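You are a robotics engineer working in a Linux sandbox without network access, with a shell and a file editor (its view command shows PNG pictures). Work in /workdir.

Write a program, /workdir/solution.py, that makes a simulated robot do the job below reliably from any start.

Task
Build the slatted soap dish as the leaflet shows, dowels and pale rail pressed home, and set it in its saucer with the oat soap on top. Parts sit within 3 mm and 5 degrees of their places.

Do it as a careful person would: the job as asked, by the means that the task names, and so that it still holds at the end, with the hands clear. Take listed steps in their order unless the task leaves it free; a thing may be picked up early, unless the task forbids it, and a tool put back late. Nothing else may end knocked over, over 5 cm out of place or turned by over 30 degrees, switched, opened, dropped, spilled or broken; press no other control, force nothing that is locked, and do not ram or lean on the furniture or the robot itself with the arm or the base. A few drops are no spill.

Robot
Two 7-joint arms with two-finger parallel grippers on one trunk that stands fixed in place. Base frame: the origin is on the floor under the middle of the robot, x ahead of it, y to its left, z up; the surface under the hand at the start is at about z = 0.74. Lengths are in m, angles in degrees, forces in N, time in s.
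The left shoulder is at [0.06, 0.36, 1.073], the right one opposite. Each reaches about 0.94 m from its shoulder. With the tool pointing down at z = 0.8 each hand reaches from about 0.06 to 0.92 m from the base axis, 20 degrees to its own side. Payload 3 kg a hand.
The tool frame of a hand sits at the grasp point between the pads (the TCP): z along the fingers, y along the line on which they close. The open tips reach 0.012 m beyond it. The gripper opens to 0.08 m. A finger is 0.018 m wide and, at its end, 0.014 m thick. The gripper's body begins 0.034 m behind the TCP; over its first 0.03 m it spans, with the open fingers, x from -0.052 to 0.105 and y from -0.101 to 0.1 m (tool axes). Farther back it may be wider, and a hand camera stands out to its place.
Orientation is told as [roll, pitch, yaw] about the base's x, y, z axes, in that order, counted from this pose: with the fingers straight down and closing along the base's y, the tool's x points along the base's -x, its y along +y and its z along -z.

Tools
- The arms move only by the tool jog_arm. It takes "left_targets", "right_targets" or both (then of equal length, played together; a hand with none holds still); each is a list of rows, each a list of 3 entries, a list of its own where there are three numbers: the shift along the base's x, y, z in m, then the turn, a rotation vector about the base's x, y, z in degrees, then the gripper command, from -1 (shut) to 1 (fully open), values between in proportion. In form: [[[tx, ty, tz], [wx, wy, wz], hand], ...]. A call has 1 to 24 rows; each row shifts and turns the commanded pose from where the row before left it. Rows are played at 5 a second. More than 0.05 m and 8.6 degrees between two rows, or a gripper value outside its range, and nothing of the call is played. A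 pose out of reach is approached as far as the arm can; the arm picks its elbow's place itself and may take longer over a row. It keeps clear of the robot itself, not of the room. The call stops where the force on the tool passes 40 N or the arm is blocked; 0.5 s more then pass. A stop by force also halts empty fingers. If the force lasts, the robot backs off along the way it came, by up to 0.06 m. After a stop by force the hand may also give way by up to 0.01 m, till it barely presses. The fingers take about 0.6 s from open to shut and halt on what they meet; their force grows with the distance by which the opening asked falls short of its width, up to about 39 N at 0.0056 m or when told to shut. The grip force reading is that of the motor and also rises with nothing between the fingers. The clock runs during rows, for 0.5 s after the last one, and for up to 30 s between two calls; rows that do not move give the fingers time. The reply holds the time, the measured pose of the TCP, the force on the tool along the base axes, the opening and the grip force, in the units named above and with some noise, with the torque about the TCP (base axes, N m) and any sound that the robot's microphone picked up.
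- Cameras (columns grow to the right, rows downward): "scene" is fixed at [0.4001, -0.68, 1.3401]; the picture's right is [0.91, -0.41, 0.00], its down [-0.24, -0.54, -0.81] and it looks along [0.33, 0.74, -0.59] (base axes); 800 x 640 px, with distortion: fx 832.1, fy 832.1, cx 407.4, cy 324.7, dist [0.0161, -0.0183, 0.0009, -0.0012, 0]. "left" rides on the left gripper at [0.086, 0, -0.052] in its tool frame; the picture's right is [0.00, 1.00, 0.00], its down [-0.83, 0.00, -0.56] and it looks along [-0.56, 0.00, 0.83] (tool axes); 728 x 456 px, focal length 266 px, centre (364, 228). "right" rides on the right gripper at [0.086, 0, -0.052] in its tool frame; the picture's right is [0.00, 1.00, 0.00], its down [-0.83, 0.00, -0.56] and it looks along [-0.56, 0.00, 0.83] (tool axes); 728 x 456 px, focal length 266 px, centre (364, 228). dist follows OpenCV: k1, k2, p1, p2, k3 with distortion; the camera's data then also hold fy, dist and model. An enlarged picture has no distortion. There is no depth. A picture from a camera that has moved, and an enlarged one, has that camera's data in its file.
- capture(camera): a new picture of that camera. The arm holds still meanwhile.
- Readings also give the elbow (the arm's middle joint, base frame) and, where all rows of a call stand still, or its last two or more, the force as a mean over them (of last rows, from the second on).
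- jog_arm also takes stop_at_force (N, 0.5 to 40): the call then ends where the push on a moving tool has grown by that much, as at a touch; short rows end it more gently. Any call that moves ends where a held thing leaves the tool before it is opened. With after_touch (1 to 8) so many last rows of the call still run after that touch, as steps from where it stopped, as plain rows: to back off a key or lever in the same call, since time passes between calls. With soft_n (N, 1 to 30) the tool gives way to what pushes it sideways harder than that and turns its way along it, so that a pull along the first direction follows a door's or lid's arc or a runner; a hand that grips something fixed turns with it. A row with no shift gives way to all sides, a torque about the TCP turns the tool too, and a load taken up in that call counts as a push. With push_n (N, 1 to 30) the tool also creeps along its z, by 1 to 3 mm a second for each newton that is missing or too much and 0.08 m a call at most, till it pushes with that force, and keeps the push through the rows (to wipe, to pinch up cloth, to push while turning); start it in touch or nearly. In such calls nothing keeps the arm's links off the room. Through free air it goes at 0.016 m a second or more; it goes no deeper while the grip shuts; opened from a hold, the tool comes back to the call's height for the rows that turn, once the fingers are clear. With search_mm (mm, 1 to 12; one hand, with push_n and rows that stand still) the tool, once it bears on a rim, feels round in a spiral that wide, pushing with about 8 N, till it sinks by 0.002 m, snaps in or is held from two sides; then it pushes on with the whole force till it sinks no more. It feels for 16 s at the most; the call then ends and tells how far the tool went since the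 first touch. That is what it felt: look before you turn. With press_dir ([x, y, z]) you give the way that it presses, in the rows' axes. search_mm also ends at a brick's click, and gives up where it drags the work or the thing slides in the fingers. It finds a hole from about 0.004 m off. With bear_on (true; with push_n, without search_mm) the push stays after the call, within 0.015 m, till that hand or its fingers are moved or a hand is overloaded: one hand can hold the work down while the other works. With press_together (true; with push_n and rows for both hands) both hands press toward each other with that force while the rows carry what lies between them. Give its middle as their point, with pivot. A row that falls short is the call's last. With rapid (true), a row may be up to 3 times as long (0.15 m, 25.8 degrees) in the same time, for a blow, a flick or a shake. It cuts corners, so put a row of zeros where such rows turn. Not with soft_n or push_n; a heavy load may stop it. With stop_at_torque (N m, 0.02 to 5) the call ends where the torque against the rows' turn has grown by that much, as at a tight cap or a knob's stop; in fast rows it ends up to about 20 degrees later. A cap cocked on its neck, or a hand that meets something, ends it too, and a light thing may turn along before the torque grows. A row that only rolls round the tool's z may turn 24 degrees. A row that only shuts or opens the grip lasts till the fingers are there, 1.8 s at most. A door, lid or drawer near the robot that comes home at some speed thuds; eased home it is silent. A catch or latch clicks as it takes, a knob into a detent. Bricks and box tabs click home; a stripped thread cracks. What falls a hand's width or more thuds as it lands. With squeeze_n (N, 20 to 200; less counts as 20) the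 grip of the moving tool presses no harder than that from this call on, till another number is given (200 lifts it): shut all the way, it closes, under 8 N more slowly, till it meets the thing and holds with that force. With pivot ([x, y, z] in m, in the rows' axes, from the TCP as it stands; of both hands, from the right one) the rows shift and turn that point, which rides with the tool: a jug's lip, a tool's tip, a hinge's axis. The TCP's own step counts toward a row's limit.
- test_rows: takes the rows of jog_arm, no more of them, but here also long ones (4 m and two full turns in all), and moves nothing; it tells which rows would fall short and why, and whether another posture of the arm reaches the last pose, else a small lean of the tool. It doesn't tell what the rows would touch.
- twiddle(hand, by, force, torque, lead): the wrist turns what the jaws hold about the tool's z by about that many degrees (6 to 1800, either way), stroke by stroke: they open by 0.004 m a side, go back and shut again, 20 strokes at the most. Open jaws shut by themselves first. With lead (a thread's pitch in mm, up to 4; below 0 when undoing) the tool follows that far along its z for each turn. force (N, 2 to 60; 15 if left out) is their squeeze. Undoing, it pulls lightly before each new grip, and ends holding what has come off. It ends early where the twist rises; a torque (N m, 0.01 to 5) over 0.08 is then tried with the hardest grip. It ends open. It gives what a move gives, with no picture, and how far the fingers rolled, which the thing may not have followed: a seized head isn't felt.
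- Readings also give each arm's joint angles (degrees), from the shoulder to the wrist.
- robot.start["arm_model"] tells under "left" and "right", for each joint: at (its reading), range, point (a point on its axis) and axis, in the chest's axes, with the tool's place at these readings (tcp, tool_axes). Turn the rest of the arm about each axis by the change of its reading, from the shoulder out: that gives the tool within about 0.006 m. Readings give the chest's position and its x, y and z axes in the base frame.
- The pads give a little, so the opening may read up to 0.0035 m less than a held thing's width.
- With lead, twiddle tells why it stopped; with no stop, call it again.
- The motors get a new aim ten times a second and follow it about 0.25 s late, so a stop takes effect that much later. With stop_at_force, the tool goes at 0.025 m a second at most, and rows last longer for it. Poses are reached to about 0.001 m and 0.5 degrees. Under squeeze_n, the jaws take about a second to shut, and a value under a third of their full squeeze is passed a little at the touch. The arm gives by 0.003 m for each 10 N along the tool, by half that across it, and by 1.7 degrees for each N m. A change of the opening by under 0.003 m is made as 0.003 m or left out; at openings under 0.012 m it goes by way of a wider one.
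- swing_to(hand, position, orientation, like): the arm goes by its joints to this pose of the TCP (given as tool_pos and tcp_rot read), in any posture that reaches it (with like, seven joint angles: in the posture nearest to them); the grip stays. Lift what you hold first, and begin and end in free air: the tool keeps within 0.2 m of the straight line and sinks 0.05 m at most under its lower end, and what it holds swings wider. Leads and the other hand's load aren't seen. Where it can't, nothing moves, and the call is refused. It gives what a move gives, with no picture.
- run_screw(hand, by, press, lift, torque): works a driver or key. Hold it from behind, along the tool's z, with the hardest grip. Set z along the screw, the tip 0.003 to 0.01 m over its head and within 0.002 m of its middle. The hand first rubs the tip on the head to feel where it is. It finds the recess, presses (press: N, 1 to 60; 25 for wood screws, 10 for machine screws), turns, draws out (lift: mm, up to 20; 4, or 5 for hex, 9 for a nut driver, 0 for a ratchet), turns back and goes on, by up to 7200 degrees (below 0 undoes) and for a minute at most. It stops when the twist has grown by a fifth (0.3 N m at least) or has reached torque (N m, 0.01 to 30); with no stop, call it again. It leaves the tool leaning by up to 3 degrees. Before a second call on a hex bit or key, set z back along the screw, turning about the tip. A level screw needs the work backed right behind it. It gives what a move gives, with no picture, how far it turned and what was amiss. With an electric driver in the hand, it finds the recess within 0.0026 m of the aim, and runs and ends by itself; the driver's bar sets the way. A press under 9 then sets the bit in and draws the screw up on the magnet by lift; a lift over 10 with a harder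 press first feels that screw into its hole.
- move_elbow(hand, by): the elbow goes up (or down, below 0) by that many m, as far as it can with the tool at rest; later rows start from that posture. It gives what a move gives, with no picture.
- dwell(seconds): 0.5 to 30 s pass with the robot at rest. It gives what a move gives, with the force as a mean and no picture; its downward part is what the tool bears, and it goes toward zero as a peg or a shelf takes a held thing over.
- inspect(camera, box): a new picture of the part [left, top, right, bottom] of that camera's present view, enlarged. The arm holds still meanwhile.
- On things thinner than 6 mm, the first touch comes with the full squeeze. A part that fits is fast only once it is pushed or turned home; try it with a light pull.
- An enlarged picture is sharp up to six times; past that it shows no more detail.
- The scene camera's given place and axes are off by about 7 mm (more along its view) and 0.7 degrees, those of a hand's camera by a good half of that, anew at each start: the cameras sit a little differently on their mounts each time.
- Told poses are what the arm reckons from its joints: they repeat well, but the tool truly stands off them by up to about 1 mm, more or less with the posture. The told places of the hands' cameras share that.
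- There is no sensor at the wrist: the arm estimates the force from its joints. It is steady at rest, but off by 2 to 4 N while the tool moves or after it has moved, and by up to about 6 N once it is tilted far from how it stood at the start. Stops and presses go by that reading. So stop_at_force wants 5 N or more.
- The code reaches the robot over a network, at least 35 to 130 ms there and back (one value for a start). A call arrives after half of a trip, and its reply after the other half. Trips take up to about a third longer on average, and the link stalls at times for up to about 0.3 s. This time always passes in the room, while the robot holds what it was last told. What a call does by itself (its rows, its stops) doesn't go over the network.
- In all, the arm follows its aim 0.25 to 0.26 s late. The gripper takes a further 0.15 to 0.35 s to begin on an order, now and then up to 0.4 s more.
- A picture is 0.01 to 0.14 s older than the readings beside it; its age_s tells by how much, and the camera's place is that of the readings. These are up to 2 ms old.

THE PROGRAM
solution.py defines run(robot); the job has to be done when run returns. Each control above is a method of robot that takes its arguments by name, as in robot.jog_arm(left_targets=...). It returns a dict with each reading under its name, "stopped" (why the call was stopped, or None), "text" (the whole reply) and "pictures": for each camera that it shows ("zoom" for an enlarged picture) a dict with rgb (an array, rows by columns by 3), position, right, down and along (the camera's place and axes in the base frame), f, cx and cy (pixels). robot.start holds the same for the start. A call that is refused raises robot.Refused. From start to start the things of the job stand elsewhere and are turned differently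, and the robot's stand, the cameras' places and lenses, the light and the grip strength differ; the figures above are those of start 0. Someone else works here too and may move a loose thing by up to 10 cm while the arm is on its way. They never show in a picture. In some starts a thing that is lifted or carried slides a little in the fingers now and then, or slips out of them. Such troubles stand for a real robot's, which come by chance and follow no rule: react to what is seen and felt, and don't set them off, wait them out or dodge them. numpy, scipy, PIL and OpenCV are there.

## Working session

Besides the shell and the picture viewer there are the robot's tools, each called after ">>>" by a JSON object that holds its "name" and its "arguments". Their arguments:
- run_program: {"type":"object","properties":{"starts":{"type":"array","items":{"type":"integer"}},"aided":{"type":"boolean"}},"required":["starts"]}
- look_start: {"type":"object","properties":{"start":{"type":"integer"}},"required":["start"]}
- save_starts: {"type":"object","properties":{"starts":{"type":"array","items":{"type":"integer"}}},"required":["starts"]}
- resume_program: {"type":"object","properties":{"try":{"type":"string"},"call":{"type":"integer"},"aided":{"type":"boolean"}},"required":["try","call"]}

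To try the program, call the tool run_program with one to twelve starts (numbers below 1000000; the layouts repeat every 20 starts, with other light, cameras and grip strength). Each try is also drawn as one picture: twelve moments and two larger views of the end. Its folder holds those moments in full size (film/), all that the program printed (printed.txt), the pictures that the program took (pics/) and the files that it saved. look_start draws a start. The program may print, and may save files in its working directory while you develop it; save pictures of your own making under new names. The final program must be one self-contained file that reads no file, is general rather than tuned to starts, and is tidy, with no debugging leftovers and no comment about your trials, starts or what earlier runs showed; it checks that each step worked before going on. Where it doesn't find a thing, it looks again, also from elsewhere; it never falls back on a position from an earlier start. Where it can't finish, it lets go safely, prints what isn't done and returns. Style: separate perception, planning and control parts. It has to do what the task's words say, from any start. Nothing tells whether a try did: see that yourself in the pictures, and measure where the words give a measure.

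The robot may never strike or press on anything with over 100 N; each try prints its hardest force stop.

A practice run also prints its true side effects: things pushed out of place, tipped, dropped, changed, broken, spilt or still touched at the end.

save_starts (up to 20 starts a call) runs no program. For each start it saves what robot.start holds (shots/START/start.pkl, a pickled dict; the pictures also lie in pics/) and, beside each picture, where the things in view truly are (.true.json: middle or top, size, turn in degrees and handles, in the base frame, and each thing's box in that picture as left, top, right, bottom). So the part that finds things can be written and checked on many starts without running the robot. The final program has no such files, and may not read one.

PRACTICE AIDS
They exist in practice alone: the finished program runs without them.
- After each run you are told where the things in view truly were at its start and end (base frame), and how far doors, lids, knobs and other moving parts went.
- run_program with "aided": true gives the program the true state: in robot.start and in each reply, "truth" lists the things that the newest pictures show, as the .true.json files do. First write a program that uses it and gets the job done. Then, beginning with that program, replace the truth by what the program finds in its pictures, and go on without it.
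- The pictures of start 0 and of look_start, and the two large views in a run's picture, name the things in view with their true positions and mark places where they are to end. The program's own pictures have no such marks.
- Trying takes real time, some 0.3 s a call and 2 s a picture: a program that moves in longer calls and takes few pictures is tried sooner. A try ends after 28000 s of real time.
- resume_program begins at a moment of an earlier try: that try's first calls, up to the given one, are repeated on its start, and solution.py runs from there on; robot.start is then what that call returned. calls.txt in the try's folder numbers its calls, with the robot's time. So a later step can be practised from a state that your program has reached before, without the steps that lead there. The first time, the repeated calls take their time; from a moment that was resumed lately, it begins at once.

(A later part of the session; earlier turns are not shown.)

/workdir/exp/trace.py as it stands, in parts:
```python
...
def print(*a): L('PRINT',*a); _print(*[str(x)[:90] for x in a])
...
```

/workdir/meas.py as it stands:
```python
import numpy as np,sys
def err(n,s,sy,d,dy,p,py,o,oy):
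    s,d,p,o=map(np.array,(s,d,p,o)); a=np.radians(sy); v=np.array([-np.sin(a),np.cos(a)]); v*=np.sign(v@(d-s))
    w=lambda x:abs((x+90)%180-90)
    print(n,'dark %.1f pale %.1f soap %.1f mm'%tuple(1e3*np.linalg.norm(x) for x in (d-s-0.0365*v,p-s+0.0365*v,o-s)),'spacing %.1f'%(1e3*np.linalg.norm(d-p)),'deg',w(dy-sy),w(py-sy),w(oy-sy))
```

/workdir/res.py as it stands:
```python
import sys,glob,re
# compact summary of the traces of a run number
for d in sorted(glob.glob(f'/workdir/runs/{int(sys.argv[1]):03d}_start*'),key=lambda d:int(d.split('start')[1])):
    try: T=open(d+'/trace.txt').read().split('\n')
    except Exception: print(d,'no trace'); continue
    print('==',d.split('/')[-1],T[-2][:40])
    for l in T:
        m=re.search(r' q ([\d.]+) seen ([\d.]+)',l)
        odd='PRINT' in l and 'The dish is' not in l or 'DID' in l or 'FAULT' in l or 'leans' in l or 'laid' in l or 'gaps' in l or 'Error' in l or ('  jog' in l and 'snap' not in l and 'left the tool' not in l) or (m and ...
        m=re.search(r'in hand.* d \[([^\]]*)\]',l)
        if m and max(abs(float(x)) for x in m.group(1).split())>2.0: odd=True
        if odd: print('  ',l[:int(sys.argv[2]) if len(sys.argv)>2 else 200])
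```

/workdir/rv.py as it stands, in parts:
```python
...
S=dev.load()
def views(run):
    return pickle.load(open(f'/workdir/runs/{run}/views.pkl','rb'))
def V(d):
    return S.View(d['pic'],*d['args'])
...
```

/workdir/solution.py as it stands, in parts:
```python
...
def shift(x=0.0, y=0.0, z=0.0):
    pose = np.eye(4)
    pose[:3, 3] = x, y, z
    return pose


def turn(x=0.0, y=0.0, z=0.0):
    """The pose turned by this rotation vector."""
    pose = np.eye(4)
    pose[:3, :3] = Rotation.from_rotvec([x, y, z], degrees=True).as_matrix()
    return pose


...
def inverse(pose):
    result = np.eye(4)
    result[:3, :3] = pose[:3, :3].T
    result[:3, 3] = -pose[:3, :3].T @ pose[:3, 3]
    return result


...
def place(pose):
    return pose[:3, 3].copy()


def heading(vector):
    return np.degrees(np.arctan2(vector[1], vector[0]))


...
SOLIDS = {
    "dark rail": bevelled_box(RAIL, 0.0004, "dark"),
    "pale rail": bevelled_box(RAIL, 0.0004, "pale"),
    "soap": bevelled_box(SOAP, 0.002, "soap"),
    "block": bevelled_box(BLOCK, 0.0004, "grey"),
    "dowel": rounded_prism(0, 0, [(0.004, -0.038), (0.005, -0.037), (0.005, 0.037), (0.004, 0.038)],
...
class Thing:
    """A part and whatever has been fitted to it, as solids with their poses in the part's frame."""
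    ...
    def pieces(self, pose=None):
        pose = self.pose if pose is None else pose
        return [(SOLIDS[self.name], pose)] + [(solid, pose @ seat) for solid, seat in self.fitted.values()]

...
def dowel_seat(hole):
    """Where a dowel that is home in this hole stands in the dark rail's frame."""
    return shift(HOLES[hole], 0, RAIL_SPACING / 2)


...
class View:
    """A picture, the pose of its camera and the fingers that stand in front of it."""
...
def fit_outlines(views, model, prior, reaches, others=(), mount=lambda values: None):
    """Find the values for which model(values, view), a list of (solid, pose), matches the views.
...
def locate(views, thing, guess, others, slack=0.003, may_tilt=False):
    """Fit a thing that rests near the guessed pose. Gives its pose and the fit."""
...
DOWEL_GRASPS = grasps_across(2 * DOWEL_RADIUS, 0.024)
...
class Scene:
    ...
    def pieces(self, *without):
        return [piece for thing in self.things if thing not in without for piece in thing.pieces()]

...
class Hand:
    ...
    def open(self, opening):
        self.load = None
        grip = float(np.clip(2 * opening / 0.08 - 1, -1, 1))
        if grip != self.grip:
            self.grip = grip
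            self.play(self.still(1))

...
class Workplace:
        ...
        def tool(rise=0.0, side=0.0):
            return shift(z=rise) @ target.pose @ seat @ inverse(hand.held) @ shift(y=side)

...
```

View /workdir/runs/035_start111/film.png

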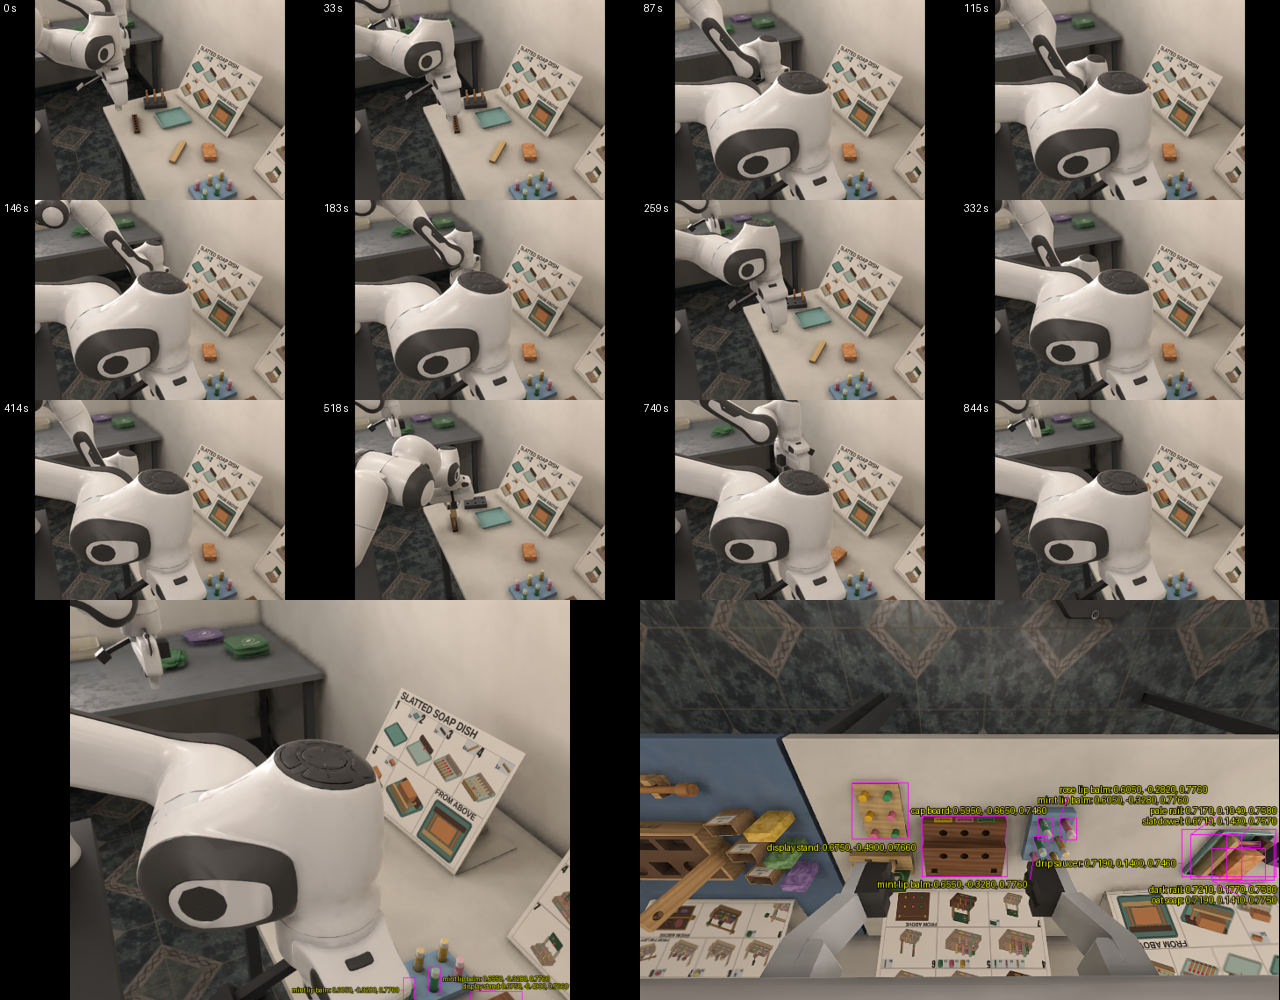

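```bash
cd /workdir && cat > m35.py <<'E'
from meas import err
err(110,(0.648,-0.227),9,(0.654,-0.263),-171,(0.642,-0.19),-171,(0.649,-0.226),-171)
err(111,(0.719,0.14),177,(0.721,0.177),177,(0.717,0.104),177,(0.719,0.141),-3)
err(112,(0.7,0.025),-102,(0.736,0.017),-102,(0.665,0.032),-102,(0.701,0.024),78)
err(113,(0.632,-0.092),-119,(0.665,-0.11),61,(0.601,-0.075),61,(0.633,-0.091),-119)
err(114,(0.631,0.063),-90,(0.668,0.062),-91,(0.595,0.063),-91,(0.63,0.063),-90)
err(115,(0.693,0.007),-106,(0.728,-0.003),73,(0.658,0.018),-107,(0.694,0.006),74)
err(116,(0.559,-0.033),161,(0.571,0.003),162,(0.547,-0.066),-18,(0.559,-0.032),162)
err(117,(0.596,-0.099),-92,(0.633,-0.1),-93,(0.56,-0.096),87,(0.596,-0.098),-93)
err(118,(0.671,-0.087),-166,(0.68,-0.123),14,(0.663,-0.052),-166,(0.672,-0.087),14)
err(119,(0.696,0.026),109,(0.73,0.038),109,(0.661,0.014),-71,(0.695,0.025),109)
E
python3 m35.py; head -30 runs/035_start111/calls.txt; for n in 110 111 112 113 114 115 116 117 118 119; do echo $n $(grep -ci snap runs/035_start$n/calls.txt) $(grep -ci 'thud' runs/035_start$n/calls.txt); done
```

```text
110 dark 0.3 pale 1.0 soap 1.4 mm spacing 74.0 deg 0 0 0
111 dark 0.6 pale 0.5 soap 1.0 mm spacing 73.1 deg 0 0 0
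112 dark 0.5 pale 0.9 soap 1.4 mm spacing 72.6 deg 0 0 0
113 dark 1.1 pale 1.2 soap 1.4 mm spacing 72.9 deg 0 0 0
114 dark 1.1 pale 0.5 soap 1.0 mm spacing 73.0 deg 1 1 0
115 dark 0.1 pale 0.9 soap 1.4 mm spacing 73.1 deg 1 1 0
116 dark 1.5 pale 1.5 soap 1.0 mm spacing 73.1 deg 1 1 1
117 dark 0.6 pale 1.8 soap 1.0 mm spacing 73.1 deg 1 1 1
118 dark 0.6 pale 0.9 soap 1.0 mm spacing 73.0 deg 0 0 0
119 dark 0.5 pale 0.5 soap 1.4 mm spacing 73.1 deg 0 0 0
1 3.6 s jog_arm
2 7.9 s jog_arm
3 8.0 s capture
4 8.9 s move_elbow
5 11.6 s jog_arm
6 11.7 s capture
7 16.4 s jog_arm
8 16.5 s capture
9 20.4 s jog_arm
10 20.5 s capture
11 25.9 s jog_arm
12 28.8 s jog_arm
13 30.0 s move_elbow
14 33.5 s jog_arm
15 33.6 s capture
16 36.2 s jog_arm
17 36.4 s capture
18 40.8 s jog_arm
19 41.0 s capture
20 44.8 s jog_arm
21 45.0 s capture
22 57.8 s jog_arm
23 57.9 s capture
24 62.6 s jog_arm
25 62.7 s capture
26 63.9 s move_elbow
27 68.4 s jog_arm
28 68.5 s capture
29 69.8 s move_elbow
30 73.8 s jog_arm
110 0 0
111 0 0
112 0 0
113 0 0
114 0 0
115 0 0
116 0 0
117 0 0
118 0 0
119 0 0
```

```bash
cd /workdir && cat mont.py; for n in 113 116 117 111; do ls runs/035_start$n/pics/*.png | tail -1; done; awk '$1>=85 && $1<=230' runs/035_start111/calls.txt | awk '{printf "%s:%s:%s  ", $1,$2,$4} END{print ""}'; ls runs/035_start111/pics | grep png | tr '\n' ' '
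```

```text
import sys,cv2,numpy as np
def mont(files,out,cols=2,w=800):
    ims=[]
    for f in files:
        im=cv2.imread(f) if isinstance(f,str) else f
        s=w/im.shape[1]; im=cv2.resize(im,None,fx=s,fy=s,interpolation=cv2.INTER_AREA if s<1 else cv2.INTER_CUBIC)
        if isinstance(f,str): cv2.putText(im,f.split('/')[-1][:-4],(5,18),0,0.55,(0,255,255),1)
        ims.append(im)
    h=max(i.shape[0] for i in ims)
    ims=[np.pad(i,((0,h-i.shape[0]),(0,w-i.shape[1]),(0,0))) for i in ims]
    while len(ims)%cols: ims.append(np.zeros_like(ims[0]))
    cv2.imwrite(out,np.vstack([np.hstack(ims[k:k+cols]) for k in range(0,len(ims),cols)]))
if __name__=='__main__':
    mont(sys.argv[4:],sys.argv[1],int(sys.argv[2]),int(sys.argv[3]))
runs/035_start113/pics/384_right.png
runs/035_start116/pics/417_left.png
runs/035_start117/pics/368_right.png
runs/035_start111/pics/562_left.png
85:161.2:jog_arm  86:162.2:jog_arm  87:163.3:jog_arm  88:164.3:jog_arm  89:165.4:jog_arm  90:166.4:jog_arm  91:167.4:jog_arm  92:168.5:jog_arm  93:169.5:jog_arm  94:170.5:jog_arm  95:171.6:jog_arm  96:172.6:jog_arm  97:173.6:jog_arm  98:174.7:jog_arm  99:176.1:jog_arm  100:177.3:jog_arm  101:179.0:jog_arm  102:182.8:jog_arm  103:182.9:capture  104:184.0:jog_arm  105:186.7:jog_arm  106:188.1:jog_arm  107:189.6:jog_arm  108:192.2:jog_arm  109:194.0:jog_arm  110:194.1:inspect  111:196.3:jog_arm  112:196.5:inspect  113:198.3:jog_arm  114:199.3:jog_arm  115:200.3:jog_arm  116:201.4:jog_arm  117:202.4:jog_arm  118:203.5:jog_arm  119:204.5:jog_arm  120:205.5:jog_arm  121:206.8:jog_arm  122:208.7:jog_arm  123:209.7:jog_arm  124:213.9:jog_arm  125:214.1:inspect  126:216.4:jog_arm  127:216.6:inspect  128:218.4:jog_arm  129:219.5:jog_arm  130:220.6:jog_arm  131:221.6:jog_arm  132:222.6:jog_arm  133:223.7:jog_arm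  134:224.9:jog_arm  135:226.8:jog_arm  136:227.8:jog_arm  137:232.0:jog_arm  138:232.1:inspect  139:234.2:jog_arm  140:234.3:inspect  141:236.2:jog_arm  142:237.3:jog_arm  143:238.3:jog_arm  144:239.3:jog_arm  145:240.4:jog_arm  146:241.4:jog_arm  147:242.4:jog_arm  148:243.5:jog_arm  149:244.5:jog_arm  150:245.5:jog_arm  151:246.6:jog_arm  152:247.8:jog_arm  153:249.7:jog_arm  154:254.7:jog_arm  155:256.1:move_elbow  156:259.3:jog_arm  157:259.5:capture  158:262.4:jog_arm  159:262.5:capture  160:267.0:jog_arm  161:267.1:capture  162:268.1:move_elbow  163:272.0:jog_arm  164:272.1:capture  165:282.7:jog_arm  166:284.1:jog_arm  167:289.0:jog_arm  168:290.4:jog_arm  169:290.5:inspect  170:292.7:jog_arm  171:292.9:inspect  172:295.1:jog_arm  173:295.2:inspect  174:296.9:jog_arm  175:297.9:jog_arm  176:299.0:jog_arm  177:300.0:jog_arm  178:301.1:jog_arm  179:302.1:jog_arm  180:303.1:jog_arm  181:304.2:jog_arm  182:305.2:jog_arm  183:306.2:jog_arm  184:307.3:jog_arm  185:308.3:jog_arm  186:309.4:jog_arm  187:310.4:jog_arm  188:311.6:jog_arm  189:312.9:jog_arm  190:314.5:jog_arm  191:316.0:jog_arm  192:316.1:capture  193:317.2:jog_arm  194:319.9:jog_arm  195:321.1:jog_arm  196:322.2:jog_arm  197:323.2:jog_arm  198:324.2:jog_arm  199:325.3:jog_arm  200:326.3:jog_arm  201:327.4:jog_arm  202:328.4:jog_arm  203:329.4:jog_arm  204:330.9:jog_arm  205:332.3:jog_arm  206:333.6:jog_arm  207:335.2:jog_arm  208:336.8:jog_arm  209:339.3:jog_arm  210:339.4:capture  211:340.4:jog_arm  212:343.1:jog_arm  213:344.4:jog_arm  214:345.9:jog_arm  215:347.9:jog_arm  216:349.7:jog_arm  217:349.8:inspect  218:352.1:jog_arm  219:352.2:inspect  220:354.1:jog_arm  221:355.2:jog_arm  222:356.2:jog_arm  223:357.2:jog_arm  224:358.3:jog_arm  225:359.3:jog_arm  226:360.4:jog_arm  227:361.4:jog_arm  228:362.5:jog_arm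  229:363.6:jog_arm  230:364.6:jog_arm  
000_left.png 000_right.png 000_scene.png 004_left.png 007_left.png 010_left.png 012_left.png 019_right.png 021_right.png 024_right.png 026_right.png 029_right.png 031_right.png 035_right.png 042_left.png 045_left.png 047_left.png 052_left.png 060_zoom.png 063_zoom.png 088_left.png 096_zoom.png 099_zoom.png 125_left.png 133_zoom.png 135_zoom.png 149_zoom.png 152_zoom.png 164_zoom.png 166_zoom.png 185_right.png 187_right.png 189_right.png 192_right.png 198_zoom.png 200_zoom.png 202_zoom.png 223_left.png 242_left.png 249_zoom.png 252_zoom.png 276_left.png 283_zoom.png 286_zoom.png 310_left.png 317_zoom.png 319_zoom.png 339_left.png 343_left.png 357_left.png 363_right.png 370_right.png 372_right.png 400_left.png 404_right.png 411_right.png 416_left.png 425_left.png 427_left.png 449_left.png 456_right.png 464_right.png 480_left.png 489_left.png 491_left.png 493_left.png 496_left.png 503_left.png 509_right.png 516_right.png 535_left.png 542_left.png 544_left.png 562_left.png 
```

```bash
cd /workdir && python3 mont.py v/end35.png 2 728 runs/035_start113/pics/384_right.png runs/035_start116/pics/417_left.png runs/035_start117/pics/368_right.png runs/035_start111/pics/562_left.png && P=runs/035_start111/pics && python3 mont.py v/miss111.png 2 728 $P/133_zoom.png $P/135_zoom.png $P/149_zoom.png $P/152_zoom.png $P/166_zoom.png $P/202_zoom.png
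```

```text
(no output)
```

View /workdir/v/end35.png

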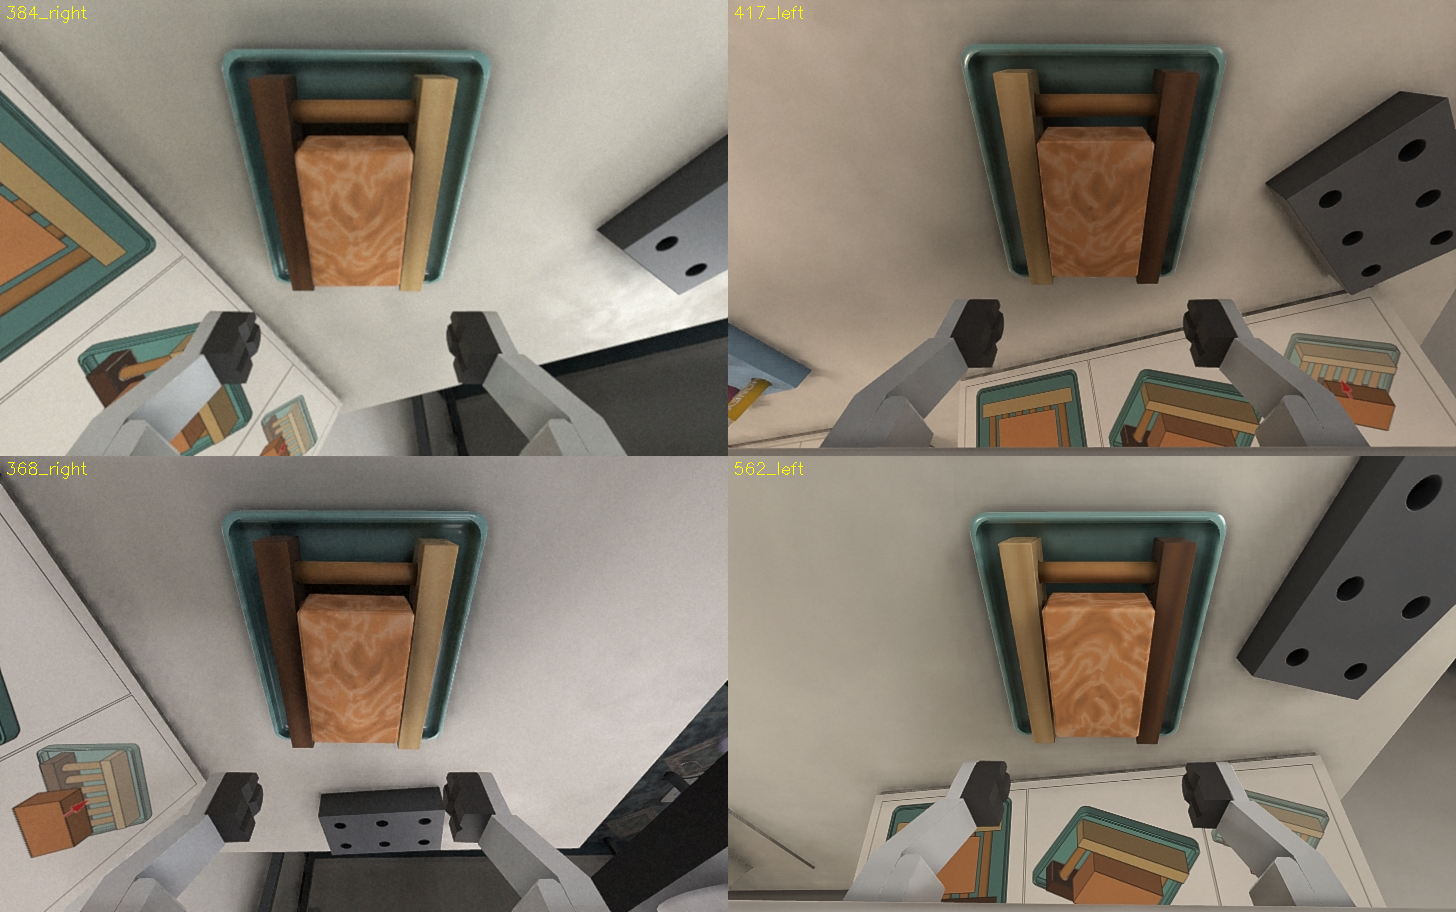

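View /workdir/v/miss111.png

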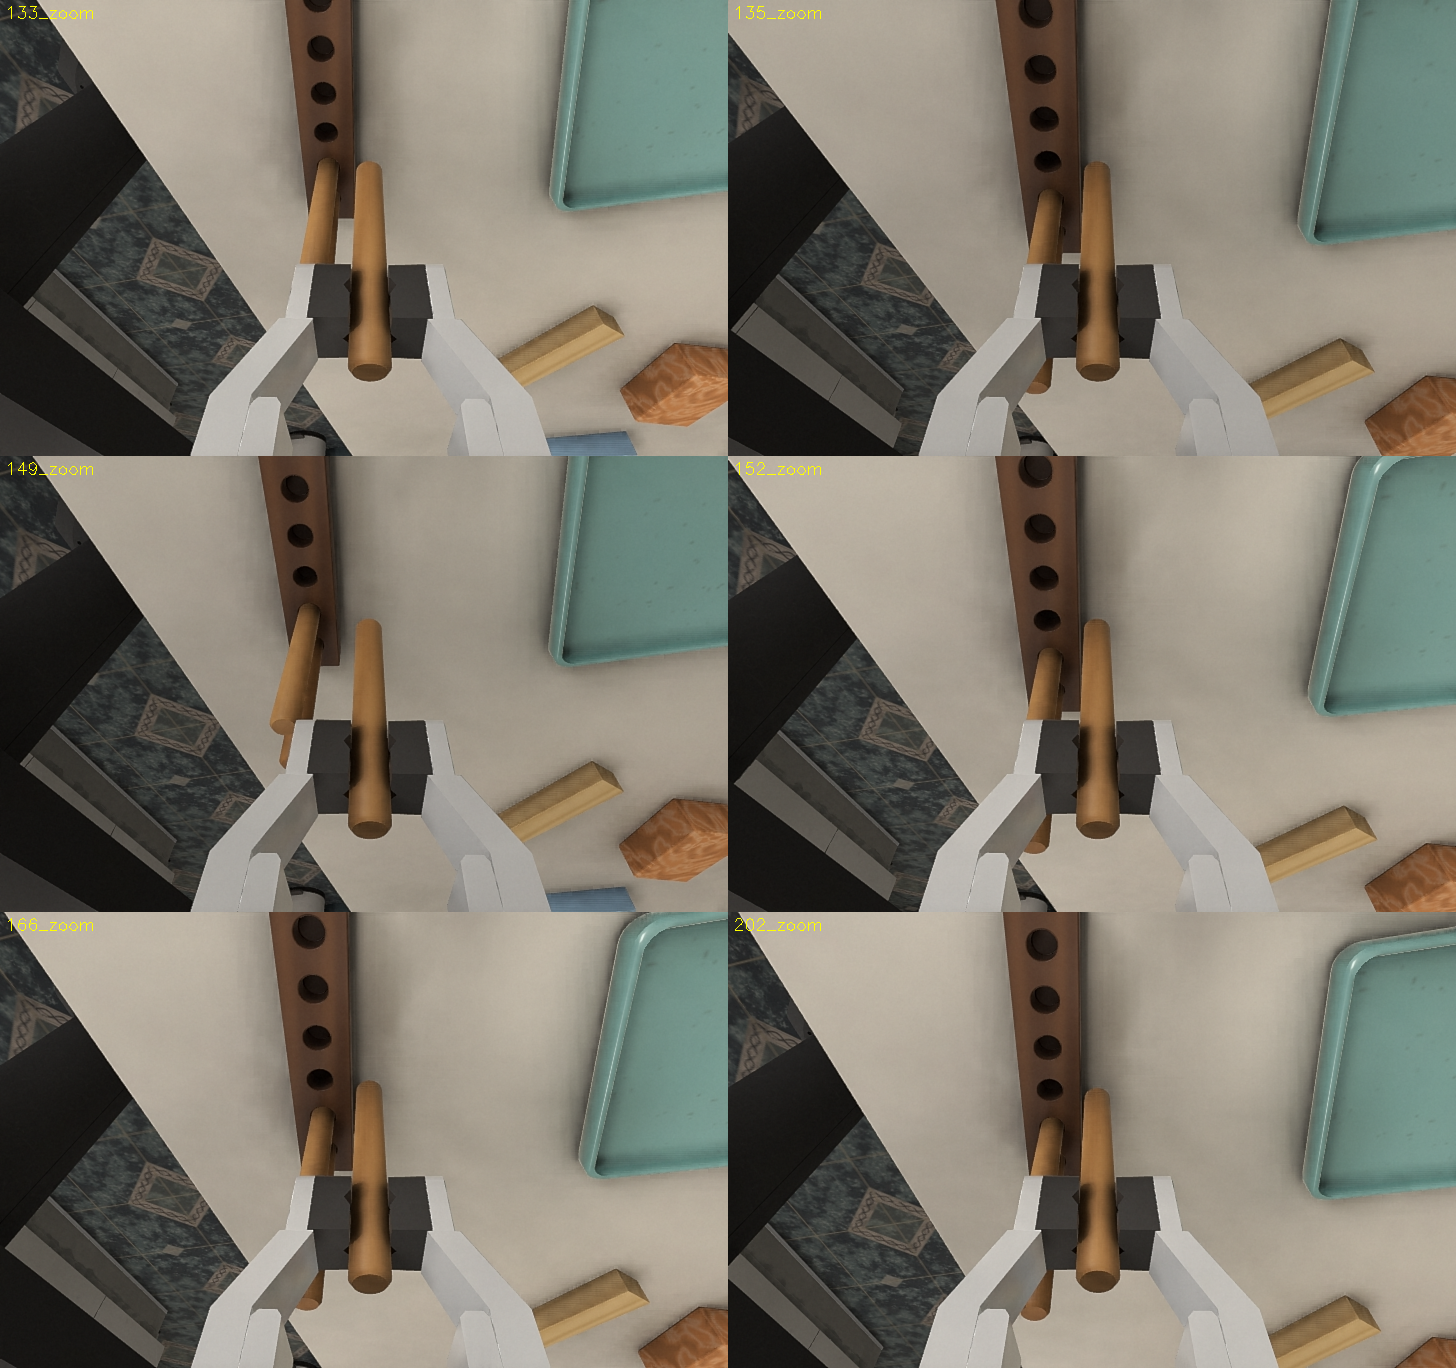

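```bash
cd /workdir && cat l100.py; cat rv.py; cat dev.py | head -120; cat runs/035_start111/pics/135_zoom.json
```

```text
from rv import *
import json
vs=views('031_start100')
ref=[v for v in vs if abs(v['pic']['f']-377.9)<1][0]; rv=V(ref)
CAM=S.inverse(rv.tool)@rv.told; mount=rv.mount; white=rv.white
def load(n,op=0.01):
    j=json.load(open(f'runs/030_start100/pics/{n}.json')); j['rgb']=cv2.imread(f'runs/030_start100/pics/{n}.png')[:,:,::-1]
    v=S.View(j,np.eye(4),0.01,mount,white); return S.View(j,v.told@S.inverse(CAM),op,mount,white)
import pickle,sys,numpy as np,cv2,dev
from mont import mont
S=dev.load()
def views(run):
    return pickle.load(open(f'/workdir/runs/{run}/views.pkl','rb'))
def V(d):
    return S.View(d['pic'],*d['args'])
def tr(d,*names):
    for t in d['truth'] or []:
        if any(n in t['name'] for n in names): print('   ',t['name'],t.get('middle'),{k:v for k,v in t.items() if k not in('name','middle','boxes','box','size')})
def show(run,idx,out='v/a.png',cols=2,w=700):
    vs=views(run); mont([np.asarray(vs[i]['pic']['rgb'])[:,:,::-1].copy() for i in idx],out,cols,w)
import glob,pickle,numpy as np,cv2,os
_ns={}
def load(*names):
    src=''.join(open(f).read() for f in sorted(glob.glob('/workdir/src/*.py')) if not names or os.path.basename(f)[0] in names)
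    import types,sys
    m=types.ModuleType('sol'); sys.modules['sol']=m
    open('/tmp/sol_dev.py','w').write(src)
    exec(compile(src,'/tmp/sol_dev.py','exec'),m.__dict__)
    return m
def tool_of(S,st,h):
    T=S.shift(*st[h+'_tool_pos']); T[:3,:3]=S.Rotation.from_euler('xyz',st[h+'_tcp_rot'],degrees=True).as_matrix(); return T@S.FINGERS_DOWN
def draw(S,view,pieces,k=2,crop=True,others=[],reach=3):
    im=cv2.resize(np.clip(view.rgb*150/view.white,0,255).astype(np.uint8)[:,:,::-1],None,fx=k,fy=k,interpolation=cv2.INTER_CUBIC)
    allp=[]
    for i,(s,p) in enumerate(pieces):
        pts,n=S.outline(view,s,p)
        if not len(pts): continue
        W=S.apply(p,pts); px=view.project(W); allp.append(px)
        if s.colour is None:
            for q in px: cv2.circle(im,tuple(int(v) for v in (q+.5)*k),1,(255,0,255),-1)
            continue
        free=S.in_sight(view,W,s.colour,pieces[:i]+pieces[i+1:]+others)
        off,clear=S.find_edges(view,px,n,reach,s.colour)
        for q,f,o,c,nn in zip(px,free,off,clear,n):
            if not f: continue
            cv2.circle(im,tuple(int(v) for v in (q+.5)*k),1,(0,255,0) if c else (0,0,255),-1)
            if c and abs(o)>0.8: cv2.circle(im,tuple(int(v) for v in (q+o*nn+.5)*k),1,(255,255,0),-1)
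    if crop and allp:
        a=np.vstack(allp); l,t=np.maximum((a.min(0)-15)*k,0).astype(int); r,b=((a.max(0)+15)*k).astype(int); im=im[t:b,l:r]
    return im
np.set_printoptions(precision=4,suppress=True,linewidth=160)
{"position": [0.5767, 0.2403, 0.8754], "right": [0.9705, -0.2412, 0.0045], "down": [-0.2022, -0.8029, 0.5608], "along": [-0.1317, -0.545, -0.828], "f": 377.9, "cx": 364.0, "cy": 154.1, "age_s": 0.042}
```

```bash
cd /workdir && cat mk.sh && ls exp && cat exp/trace.py 2>/dev/null | head -90; ./mk.sh && md5sum solution.py
```

```text
#!/bin/sh
cd /workdir
if [ "$1" = final ]; then cat src/*.py > solution.py; else cat src/*.py exp/trace.py $1 > solution.py; fi
python3 -c "import ast;ast.parse(open('solution.py').read())" && (python3 -m pyflakes solution.py 2>/dev/null | head; wc -l solution.py)
base.py
dbg.py
e1.py
e2.py
e3.py
e4.py
e5.py
e6.py
e7.py
fault.py
fault2.py
fault3.py
swing.py
trace.py


# ---- development tracing (not part of the final program)
import pickle, traceback, time as _time
np.set_printoptions(precision=4,suppress=True,linewidth=200)
_F=[]; _V=[]; _TR=[None]; _N=[0]; _T=[0]
def L(*a): _F.append(f"[{_N[0]} {_T[0]:.0f}s] "+' '.join(str(x) for x in a))
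def _d(a,b): return (np.r_[(place(b)-place(a))*1000,rotation_between(a,b)]).round(1)
def _wrap(owner,name,after):
    f=owner[name] if isinstance(owner,dict) else getattr(owner,name)
    def g(*a,**k):
        r=f(*a,**k); after(r,*a,**k); return r
    if isinstance(owner,dict): owner[name]=g
    else: setattr(owner,name,g)
def _play(r,h,control,**k):
    if 'by' in k: L('  elbow',h.side,np.round(_Q[-1][2]),'->',np.round(r[h.side+'_joint angles']),place(h.pose)-place(h.aim),round(r['time']-_T[0],1))
    _N[0]+=1; _T[0]=r['time']
    ex=[l for l in r['text'].split('\n') if not l.startswith(('stops so far','left_','right_','chest','time',"left joints","right joints"))]
    if r['stopped'] or ex and 'by' not in k: L('  jog',h.side,place(h.pose),'op',h.opening,'F',r[h.side+'_ft_force'],r['stopped'] or '',ex)
    q=np.array(r[h.side+'_joint angles']); _Q.append((h.side,_N[0],q,place(h.pose)))
    if _P: _P[0].append(f"{(h.pose[2,3]-_P[1][2,3])*1000:.1f}:{h.lift:.0f}({(h.pose[0,3]-_P[1][0,3])*1000:.1f},{(h.pose[1,3]-_P[1][1,3])*1000:.1f})"+'S'*('snap' in r['text']))
_P=[]; _Q=[]
_wrap(Hand,'command',_play)
_press=Hand.bear
def _pr(h,goal,*a,**k):
    _P[:]=[[],goal]
    try: return _press(h,goal,*a,**k)
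    finally: L('  press',' '.join(_P[0])); _P.clear()
Hand.bear=_pr
_VI=View.__init__
def _vi(v,pic,*a,**k):
    _VI(v,pic,*a,**k); _N[0]+=1; v.no=len(_V); _V.append(dict(pic=pic,args=a,n=_N[0],truth=_TR[0]))
View.__init__=_vi
_wrap(globals(),'locate',lambda r,views,thing,guess,*a,**k: len(views)==1 and L('  locate',thing.name,'v',views[0].no,place(r[0]),round(heading(r[0][:3,0]),1),'d',_d(guess,r[0])[[0,1,5]],'q',round(r[1].quality,2),'seen',r[1].seen.sum().round(2)))
_wrap(globals(),'locate_in_hand',lambda r,view,thing,held,*a,**k: L('  in hand',thing.name,'v',view.no,(place(r[0])*1000).round(1),'d',_d(held,r[0]),'q',round(r[1].quality,2),'seen',r[1].seen.sum().round(2)))
_wrap(globals(),'calibrate',lambda r,views,*a,**k: L('  calibrate',(views[0].mount*[1e3,1e3,1e3,1,1,1]).round(2),r.support.round(2)))
_wrap(globals(),'search',lambda r,views,thing,*a,**k: L('  search',thing.name,None if r is None else (place(r),round(heading(r[:3,0])),r[2,:3].round(2))))
_wrap(globals(),'dowel_leans',lambda r,*a,**k: L('  leans',(r[0][:,0]*1000).round(1),(r[0][:,1]*1000).round(1),r[1].support.round(1)))
_wrap(globals(),'pale_gaps',lambda r,*a,**k: L('  gaps',(r[0]*1000).round(1),round(r[1].quality,2)))
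_wrap(Job,'check_saucer',lambda r,j,*a,**k: L('  laid',np.round(misfit(j.frame.pose,[j.saucer.pose@s for s in DISH_SEATS]),4),np.round(misfit(j.soap.pose,[j.frame.pose@s for s in SOAP_SEATS]),4)))
for _n in ('put_away','move_aside','make_room','drag_clear','press_dowel','look_again','hand_over'): _wrap(Job,_n,lambda r,j,*a,_n=_n,**k: L('  DID',_n,[getattr(x,'name',x) for x in a if not callable(x) and not isinstance(x,(Hand,list))]))
_wrap(Hand,'take',lambda r,h,t,*a,**k: L('  take',h.side,t.name,place(h.pose),'yaw',round(yaw_of(h.pose)),'op',h.opening,h.reading[h.side+'_grip_force']))
_print=print
def print(*a): L('PRINT',*a); _print(*[str(x)[:90] for x in a])
_run=run
class _R:
    def __init__(s,r): s._r=r; s.start=r.start; s.Refused=r.Refused
    def __getattr__(s,n):
        def f(**k):
            r=getattr(s._r,n)(**k)
            if r.get('truth'): _TR[0]=r['truth']
            return r
        return f
def run(robot):
    t=_time.process_time()
    try: _run(_R(robot))
    except Exception: L(traceback.format_exc()); _print(traceback.format_exc()[-400:])
    finally:
        L('cpu',_time.process_time()-t); open('trace.txt','w').write('\n'.join(_F)+'\n'); pickle.dump(_V,open('views.pkl','wb')); pickle.dump(_Q,open('joints.pkl','wb'))
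1810 solution.py
3921c10a08e7978b9bc9d121e4a5019d  solution.py
```

>>> {"name": "run_program", "arguments": {"starts": [111], "aided": true}}

```text
start 111: the program ran to its end; ended at 738 s after 425 calls; force stops 0; side effects: none; picture: runs/036_start111/film.png
truly, at the start (base frame, m): drip saucer middle [0.719, 0.14, 0.746], turned 177.0 degrees; dark rail middle [0.54, 0.172, 0.747], turned -104.0 degrees; oat soap middle [0.747, -0.139, 0.753], turned 66.0 degrees; slat dowel middle [0.657, 0.319, 0.783], turned 73.0 degrees; slat dowel middle [0.646, 0.28, 0.783], turned 73.0 degrees; slat dowel middle [0.696, 0.307, 0.783], turned 73.0 degrees; slat dowel middle [0.684, 0.269, 0.783], turned 73.0 degrees; slat dowel middle [0.734, 0.295, 0.783], turned 73.0 degrees; slat dowel middle [0.722, 0.257, 0.783], turned 73.0 degrees; pale rail middle [0.636, -0.079, 0.747], turned -140.0 degrees; dowel block middle [0.69, 0.288, 0.752], turned -107.0 degrees; rose lip balm middle [0.605, -0.282, 0.776], turned -125.0 degrees; honey lip balm middle [0.655, -0.282, 0.776], turned -25.0 degrees; mint lip balm middle [0.605, -0.328, 0.776], turned -75.0 degrees
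truly, at the end (base frame, m): drip saucer middle [0.719, 0.14, 0.746], turned 177.0 degrees; dark rail middle [0.721, 0.176, 0.758], turned 177.0 degrees; oat soap middle [0.72, 0.14, 0.775], turned 176.0 degrees; slat dowel middle [0.71, 0.14, 0.757], turned -3.0 degrees; slat dowel middle [0.671, 0.143, 0.757], turned -3.0 degrees; slat dowel middle [0.749, 0.138, 0.757], turned -3.0 degrees; slat dowel middle [0.69, 0.142, 0.757], turned -3.0 degrees; slat dowel middle [0.768, 0.137, 0.757], turned -3.0 degrees; slat dowel middle [0.729, 0.139, 0.757], turned -3.0 degrees; pale rail middle [0.717, 0.103, 0.758], turned 177.0 degrees; mint lip balm middle [0.605, -0.328, 0.776], turned -75.0 degrees; cap board middle [0.595, -0.665, 0.746], turned -90.0 degrees; rose lip balm middle [0.605, -0.282, 0.776], turned -125.0 degrees; display stand middle [0.675, -0.49, 0.766], turned -90.0 degrees; mint lip balm middle [0.655, -0.328, 0.776], turned -150.0 degrees
fit dowel 6: the dowel slipped out of the left hand
fit dowel 6: the dowel slipped out of the left hand
lay the soap on the dish: the soap slipped out of the right hand
The dish is built and lies in its saucer with the soap.
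```

```bash
cd /workdir && cp final_v4.py solution.py && python3 res.py 36 170; grep -E "in hand dowel|press " runs/036_start111/trace.txt | head -30 | cut -c1-230
cat > l111.py <<'E'
from rv import *
import json
vs=views('036_start111')
ref=[v for v in vs if abs(v['pic']['f']-377.9)<1][0]; rv=V(ref)
CAM=S.inverse(rv.tool)@rv.told; mount=rv.mount; white=rv.white
def load(n,op=0.01):
    j=json.load(open(f'runs/035_start111/pics/{n}.json')); j['rgb']=cv2.imread(f'runs/035_start111/pics/{n}.png')[:,:,::-1]
    v=S.View(j,np.eye(4),0.01,mount,white); return S.View(j,v.told@S.inverse(CAM),op,mount,white)
if __name__=='__main__':
    H=S.inverse(S.DOWEL_GRASPS[0].tool)
    fr=S.Thing('dark rail',S.shift(0.54,0.172,0.7475)@S.turn(z=-104))
    for n,k in (('060',0),('063',0),('096',1),('099',1),('133',2),('135',2),('149',2),('152',2),('164',2),('166',2),('198',2),('200',2),('202',2),('249',3),('252',3)):
        v=load(n+'_zoom'); d=S.Thing('dowel',None)
        fr.fitted={5-i:(S.SOLIDS['dowel'],S.dowel_seat(5-i)) for i in range(k)}
        def pose(x): return S.shift(*x[:3])@S.turn(*x[3:6])@H
        out=[]
        for prior in ([0.0008,0.0008,0.0003,0.1,0.4,0.3],[0.0005,0.001,0.004,0.2,5,0.3]):
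            f=S.fit_outlines([v],lambda x,_:d.pieces(v.tool@pose(x)),prior,(0.008,0.003,0.0012,0.0007),fr.pieces())
            foot=S.place(pose(f.values)@S.shift(z=-0.038))*1e3
            out.append(f"x{f.values[0]*1e3:5.1f} z{f.values[2]*1e3:5.1f} tip{f.values[4]:5.1f} foot{foot.round(1)} q{f.quality:.2f}")
        p,f=S.locate([v],fr,fr.pose,d.pieces(v.tool@pose(f.values)),0.005); fr.pose=p
        print(n,' | '.join(out),'rail',(S.place(p)[:2]*1e3).round(1),round(S.heading(p[:3,0]),1),round(f.quality,2))
E
python3 l111.py
```

```text
== 036_start111 [425 738s] cpu 86.287019037
   [186 291s] PRINT fit dowel 6: the dowel slipped out of the left hand
   [197 313s]   DID look_again []
   [207 340s] PRINT fit dowel 6: the dowel slipped out of the left hand
   [218 360s]   DID look_again []
   [255 416s]   leans [-0.  -0.1  0.   0.2  0.1  0.1] [-0.1  0.3  0.2  0.1 -0.  -0.1] [1. 1. 1. 1. 1. 1.]
   [292 478s]   gaps [ 0.2 -0. ] 1.0
   [312 519s]   DID hand_over []
   [316 528s]   in hand dark rail v 50 [ 0.4  0.6 21.7] d [ 0.   0.3  3.1 -0.5 -0.  -0. ] q 0.95 seen 3.14
   [337 553s]   laid [0.0007 0.1072] [ 0.2809 68.6854]
   [349 577s] PRINT lay the soap on the dish: the soap slipped out of the right hand
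   [359 595s]   DID look_again []
   [366 641s]   laid [0.0007 0.085 ] [ 0.2784 71.2683]
   [393 684s]   DID move_aside ['soap']
   [422 731s]   laid [0.0006 0.0617] [0.0003 0.7405]
[47 112s]   in hand dowel v 15 [ 0.5 -0.4 24.1] d [-0.2 -0.4 -0.  -0.1  0.   0. ] q 1.0 seen 0.84
[49 114s]   in hand dowel v 16 [ 0.5 -0.1 24.2] d [-0.   0.3  0.1 -0.  -0.1  0. ] q 1.0 seen 0.84
[61 127s]   press 10.1:0(-0.3,-0.1) 8.2:2(0.1,-0.3) 7.1:5(0.0,-0.3) 6.2:6(0.5,-0.5) 5.6:8(0.4,-0.3) 5.1:10(0.5,-0.5) 4.2:13(0.2,-0.2) 3.5:15(0.4,-0.5) -0.1:15(0.5,-0.5)S -0.1:20(0.5,-0.4) -0.1:22(0.5,-0.5)
[73 146s]   in hand dowel v 18 [ 0.1 -0.4 23.8] d [-0.5 -0.3 -0.1 -0.  -0.  -0. ] q 1.0 seen 0.83
[75 149s]   in hand dowel v 19 [ 0.2 -0.3 23.9] d [ 0.2  0.1  0.1 -0.   0.  -0. ] q 1.0 seen 0.83
[93 168s]   press 10.4:-0(0.2,0.6) 8.3:1(0.3,0.5) 7.7:3(0.2,0.6) 6.6:6(0.6,0.3) 6.2:8(0.5,0.3) 5.5:13(0.8,0.1) 4.7:15(0.8,-0.0) 4.3:18(0.6,-0.1) 2.6:19(0.6,-0.1) 0.5:18(0.7,0.1)S 0.1:22(0.8,0.1) 0.1:25(0.9,-0.2)
[105 188s]   in hand dowel v 21 [ 0.3 -0.4 24.2] d [-0.  -0.8  0.1 -0.  -0.1 -0. ] q 1.0 seen 0.84
[107 190s]   in hand dowel v 22 [ 0.4 -0.4 24.3] d [ 0.  -0.1  0.1 -0.  -0.1 -0. ] q 1.0 seen 0.84
[122 207s]   press 9.2:0(-0.3,0.0) 8.3:2(0.1,-0.3) 7.0:5(0.1,-0.3) 6.2:8(0.2,-0.4) 5.6:10(0.4,-0.5) 5.2:12(0.3,-0.5) 4.2:14(0.5,-0.4) 3.7:18(0.8,-0.6) 1.1:17(0.6,-0.3)S -0.2:18(0.6,-0.6) -0.2:23(0.7,-0.6)
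[134 225s]   in hand dowel v 24 [-0.4 -0.3 23.5] d [-0.6 -1.2 -0.   0.  -0.1  0. ] q 1.0 seen 0.82
[136 227s]   in hand dowel v 25 [-0.3 -0.1 23.6] d [ 0.1  0.3  0.1 -0.  -0.   0. ] q 1.0 seen 0.82
[150 242s]   press 10.2:-0(-0.5,-0.2) 8.1:0(-0.3,-0.3) 7.1:2(-0.1,-0.5) 5.8:7(-0.0,-0.4) 5.3:9(0.2,-0.5) 5.1:12(-0.0,-0.6) 3.9:16(-0.0,-0.5) 3.1:19(0.4,-0.5) 1.0:17(0.4,-0.7)S -0.5:20(0.3,-0.9) -0.5:22(0.3,-0.9) -0.5:24(0.4,-0.8)
[162 261s]   in hand dowel v 27 [ 0.3 -0.6 24.2] d [-0.   0.1 -0.2  0.1  0.2  0. ] q 1.0 seen 0.84
[164 263s]   in hand dowel v 28 [ 0.2 -0.2 24.3] d [-0.1  0.4  0.   0.  -0.   0. ] q 1.0 seen 0.84
[176 277s]   press 9.5:1(-0.2,-0.3) 8.1:1(0.0,-0.2) 6.9:3(-0.2,-0.4) 5.8:7(-0.1,-0.3) 5.2:9(0.2,-0.4) 4.7:11(0.4,-0.5) 3.7:16(0.4,-0.6) 2.7:16(0.7,-0.3) 1.1:18(0.5,-0.4)S -0.3:20(0.7,-0.5) -0.3:24(0.8,-0.5)
[230 384s]   in hand dowel v 40 [ 0.5 -0.3 23.4] d [ 0.4 -0.2 -0.1 -0.1  0.3  0. ] q 1.0 seen 0.83
[232 387s]   in hand dowel v 41 [ 0.4 -0.1 23.3] d [-0.1  0.1 -0.1 -0.   0.1  0. ] q 1.0 seen 0.83
[249 406s]   press 10.2:0(0.0,-0.3) 8.5:3(-0.2,-0.4) 7.7:5(-0.2,-0.5) 6.8:7(0.1,-0.5) 6.4:10(0.2,-0.6) 5.5:14(0.2,-0.3) 5.0:17(0.4,-0.4) 4.2:19(0.7,-0.8) 1.7:16(0.6,-0.6) 0.4:19(0.6,-0.5)S 0.3:22(0.4,-0.4) 0.3:24(0.5,-0.3) 0.3:26(
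[283 459s]   press 9.6:1(0.0,0.4) 8.3:2(0.2,0.3) 5.7:1(0.1,0.2) 4.4:2(0.1,0.2) 1.5:2(0.1,0.3) 1.2:3(0.1,0.4) 1.1:7(0.1,0.3) 1.1:10(0.3,0.4) 1.0:14(0.4,0.5) 0.9:17(0.5,0.7) 0.1:17(0.0,0.5)S 0.1:21(0.0,0.5) 0.1:23(0.1,0.5)
[328 543s]   press 1.5:0(-0.2,-0.4) 0.7:0(-0.1,0.0) 0.4:4(-0.1,0.0) 0.4:5(-0.0,0.0)
[390 680s]   press 1.1:0(0.3,-0.4) -0.3:1(0.2,-0.2) -0.3:3(0.7,-0.0) -0.2:5(0.9,-0.1)
[414 722s]   press 0.8:0(-0.1,0.3) 0.4:4(0.2,0.2) 0.3:6(0.3,0.2)
060 x  1.3 z  0.5 tip -0.1 foot[ 1.2 -0.5 62.5] q1.00 | x -0.0 z  1.2 tip  0.6 foot[ 0.6 -0.4 63.2] q1.00 rail [539.6 171.2] -103.3 1.0
063 x  1.3 z  0.5 tip -0.1 foot[ 1.2 -0.4 62.5] q1.00 | x -0.0 z  1.2 tip  0.6 foot[ 0.6 -0.4 63.2] q1.00 rail [539.6 171. ] -103.6 0.88
096 x  0.4 z  0.2 tip -0.0 foot[ 0.4 -0.6 62.2] q1.00 | x -0.1 z  0.4 tip  0.2 foot[ 0.2 -0.6 62.4] q1.00 rail [539.2 171.2] -103.7 0.98
099 x  0.4 z  0.2 tip -0.1 foot[ 0.3 -0.5 62.2] q1.00 | x -0.1 z  0.4 tip  0.2 foot[ 0.1 -0.5 62.4] q1.00 rail [539.2 171.3] -103.8 0.9
133 x  0.4 z  0.2 tip -0.1 foot[ 0.3 -0.4 62.2] q1.00 | x -0.1 z  0.5 tip  0.1 foot[ 0.1 -0.4 62.5] q1.00 rail [539.4 170.5] -104.0 0.95
135 x  0.4 z  0.3 tip -0.2 foot[ 0.2 -0.4 62.3] q1.00 | x -0.1 z  0.5 tip  0.1 foot[ 0.  -0.4 62.5] q1.00 rail [539.4 171. ] -104.0 0.82
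149 x -0.1 z  0.1 tip -0.2 foot[-0.3 -0.5 62.1] q1.00 | x -0.1 z  0.1 tip -0.3 foot[-0.4 -0.5 62.1] q1.00 rail [535.4 164.7] -111.3 0.18
152 x -0.1 z  0.2 tip -0.2 foot[-0.4 -0.5 62.2] q1.00 | x -0.1 z  0.2 tip -0.3 foot[-0.4 -0.5 62.2] q1.00 rail [533.  178.5] -103.1 0.53
164 x -1.3 z  0.7 tip -1.6 foot[-3.1 -0.5 62.7] q1.00 | x -0.1 z  0.2 tip -3.0 foot[-3.3 -0.4 62.2] q1.00 rail [532.1 180.9] -102.8 0.88
166 x -1.3 z  0.7 tip -1.6 foot[-3.  -0.4 62.7] q1.00 | x -0.1 z  0.2 tip -3.0 foot[-3.3 -0.4 62.2] q1.00 rail [532.  181.1] -102.9 0.79
198 x  0.5 z  0.3 tip -0.1 foot[ 0.4 -0.5 62.3] q0.66 | x -0.1 z  0.3 tip -6.4 foot[-7.  -0.4 61.9] q1.00 rail [533.4 184.5] -102.7 0.93
200 x  0.5 z  0.3 tip -0.1 foot[ 0.4 -0.5 62.3] q0.66 | x -0.1 z  0.3 tip -6.4 foot[-7.  -0.4 61.9] q1.00 rail [533.8 184.5] -102.7 0.91
202 x  0.5 z  0.3 tip -0.1 foot[ 0.4 -0.5 62.3] q0.66 | x -0.1 z  0.3 tip -6.4 foot[-7.  -0.4 61.9] q1.00 rail [533.4 183.5] -102.7 0.92
249 x -0.3 z  0.1 tip -0.2 foot[-0.5 -0.4 62.1] q1.00 | x -0.1 z -0.1 tip -0.4 foot[-0.5 -0.3 61.9] q1.00 rail [533.9 184.2] -102.6 0.92
252 x -0.4 z  0.1 tip -0.2 foot[-0.5 -0.4 62.1] q1.00 | x -0.1 z -0.1 tip -0.4 foot[-0.5 -0.4 61.9] q1.00 rail [534.  184.1] -102.6 0.82
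```

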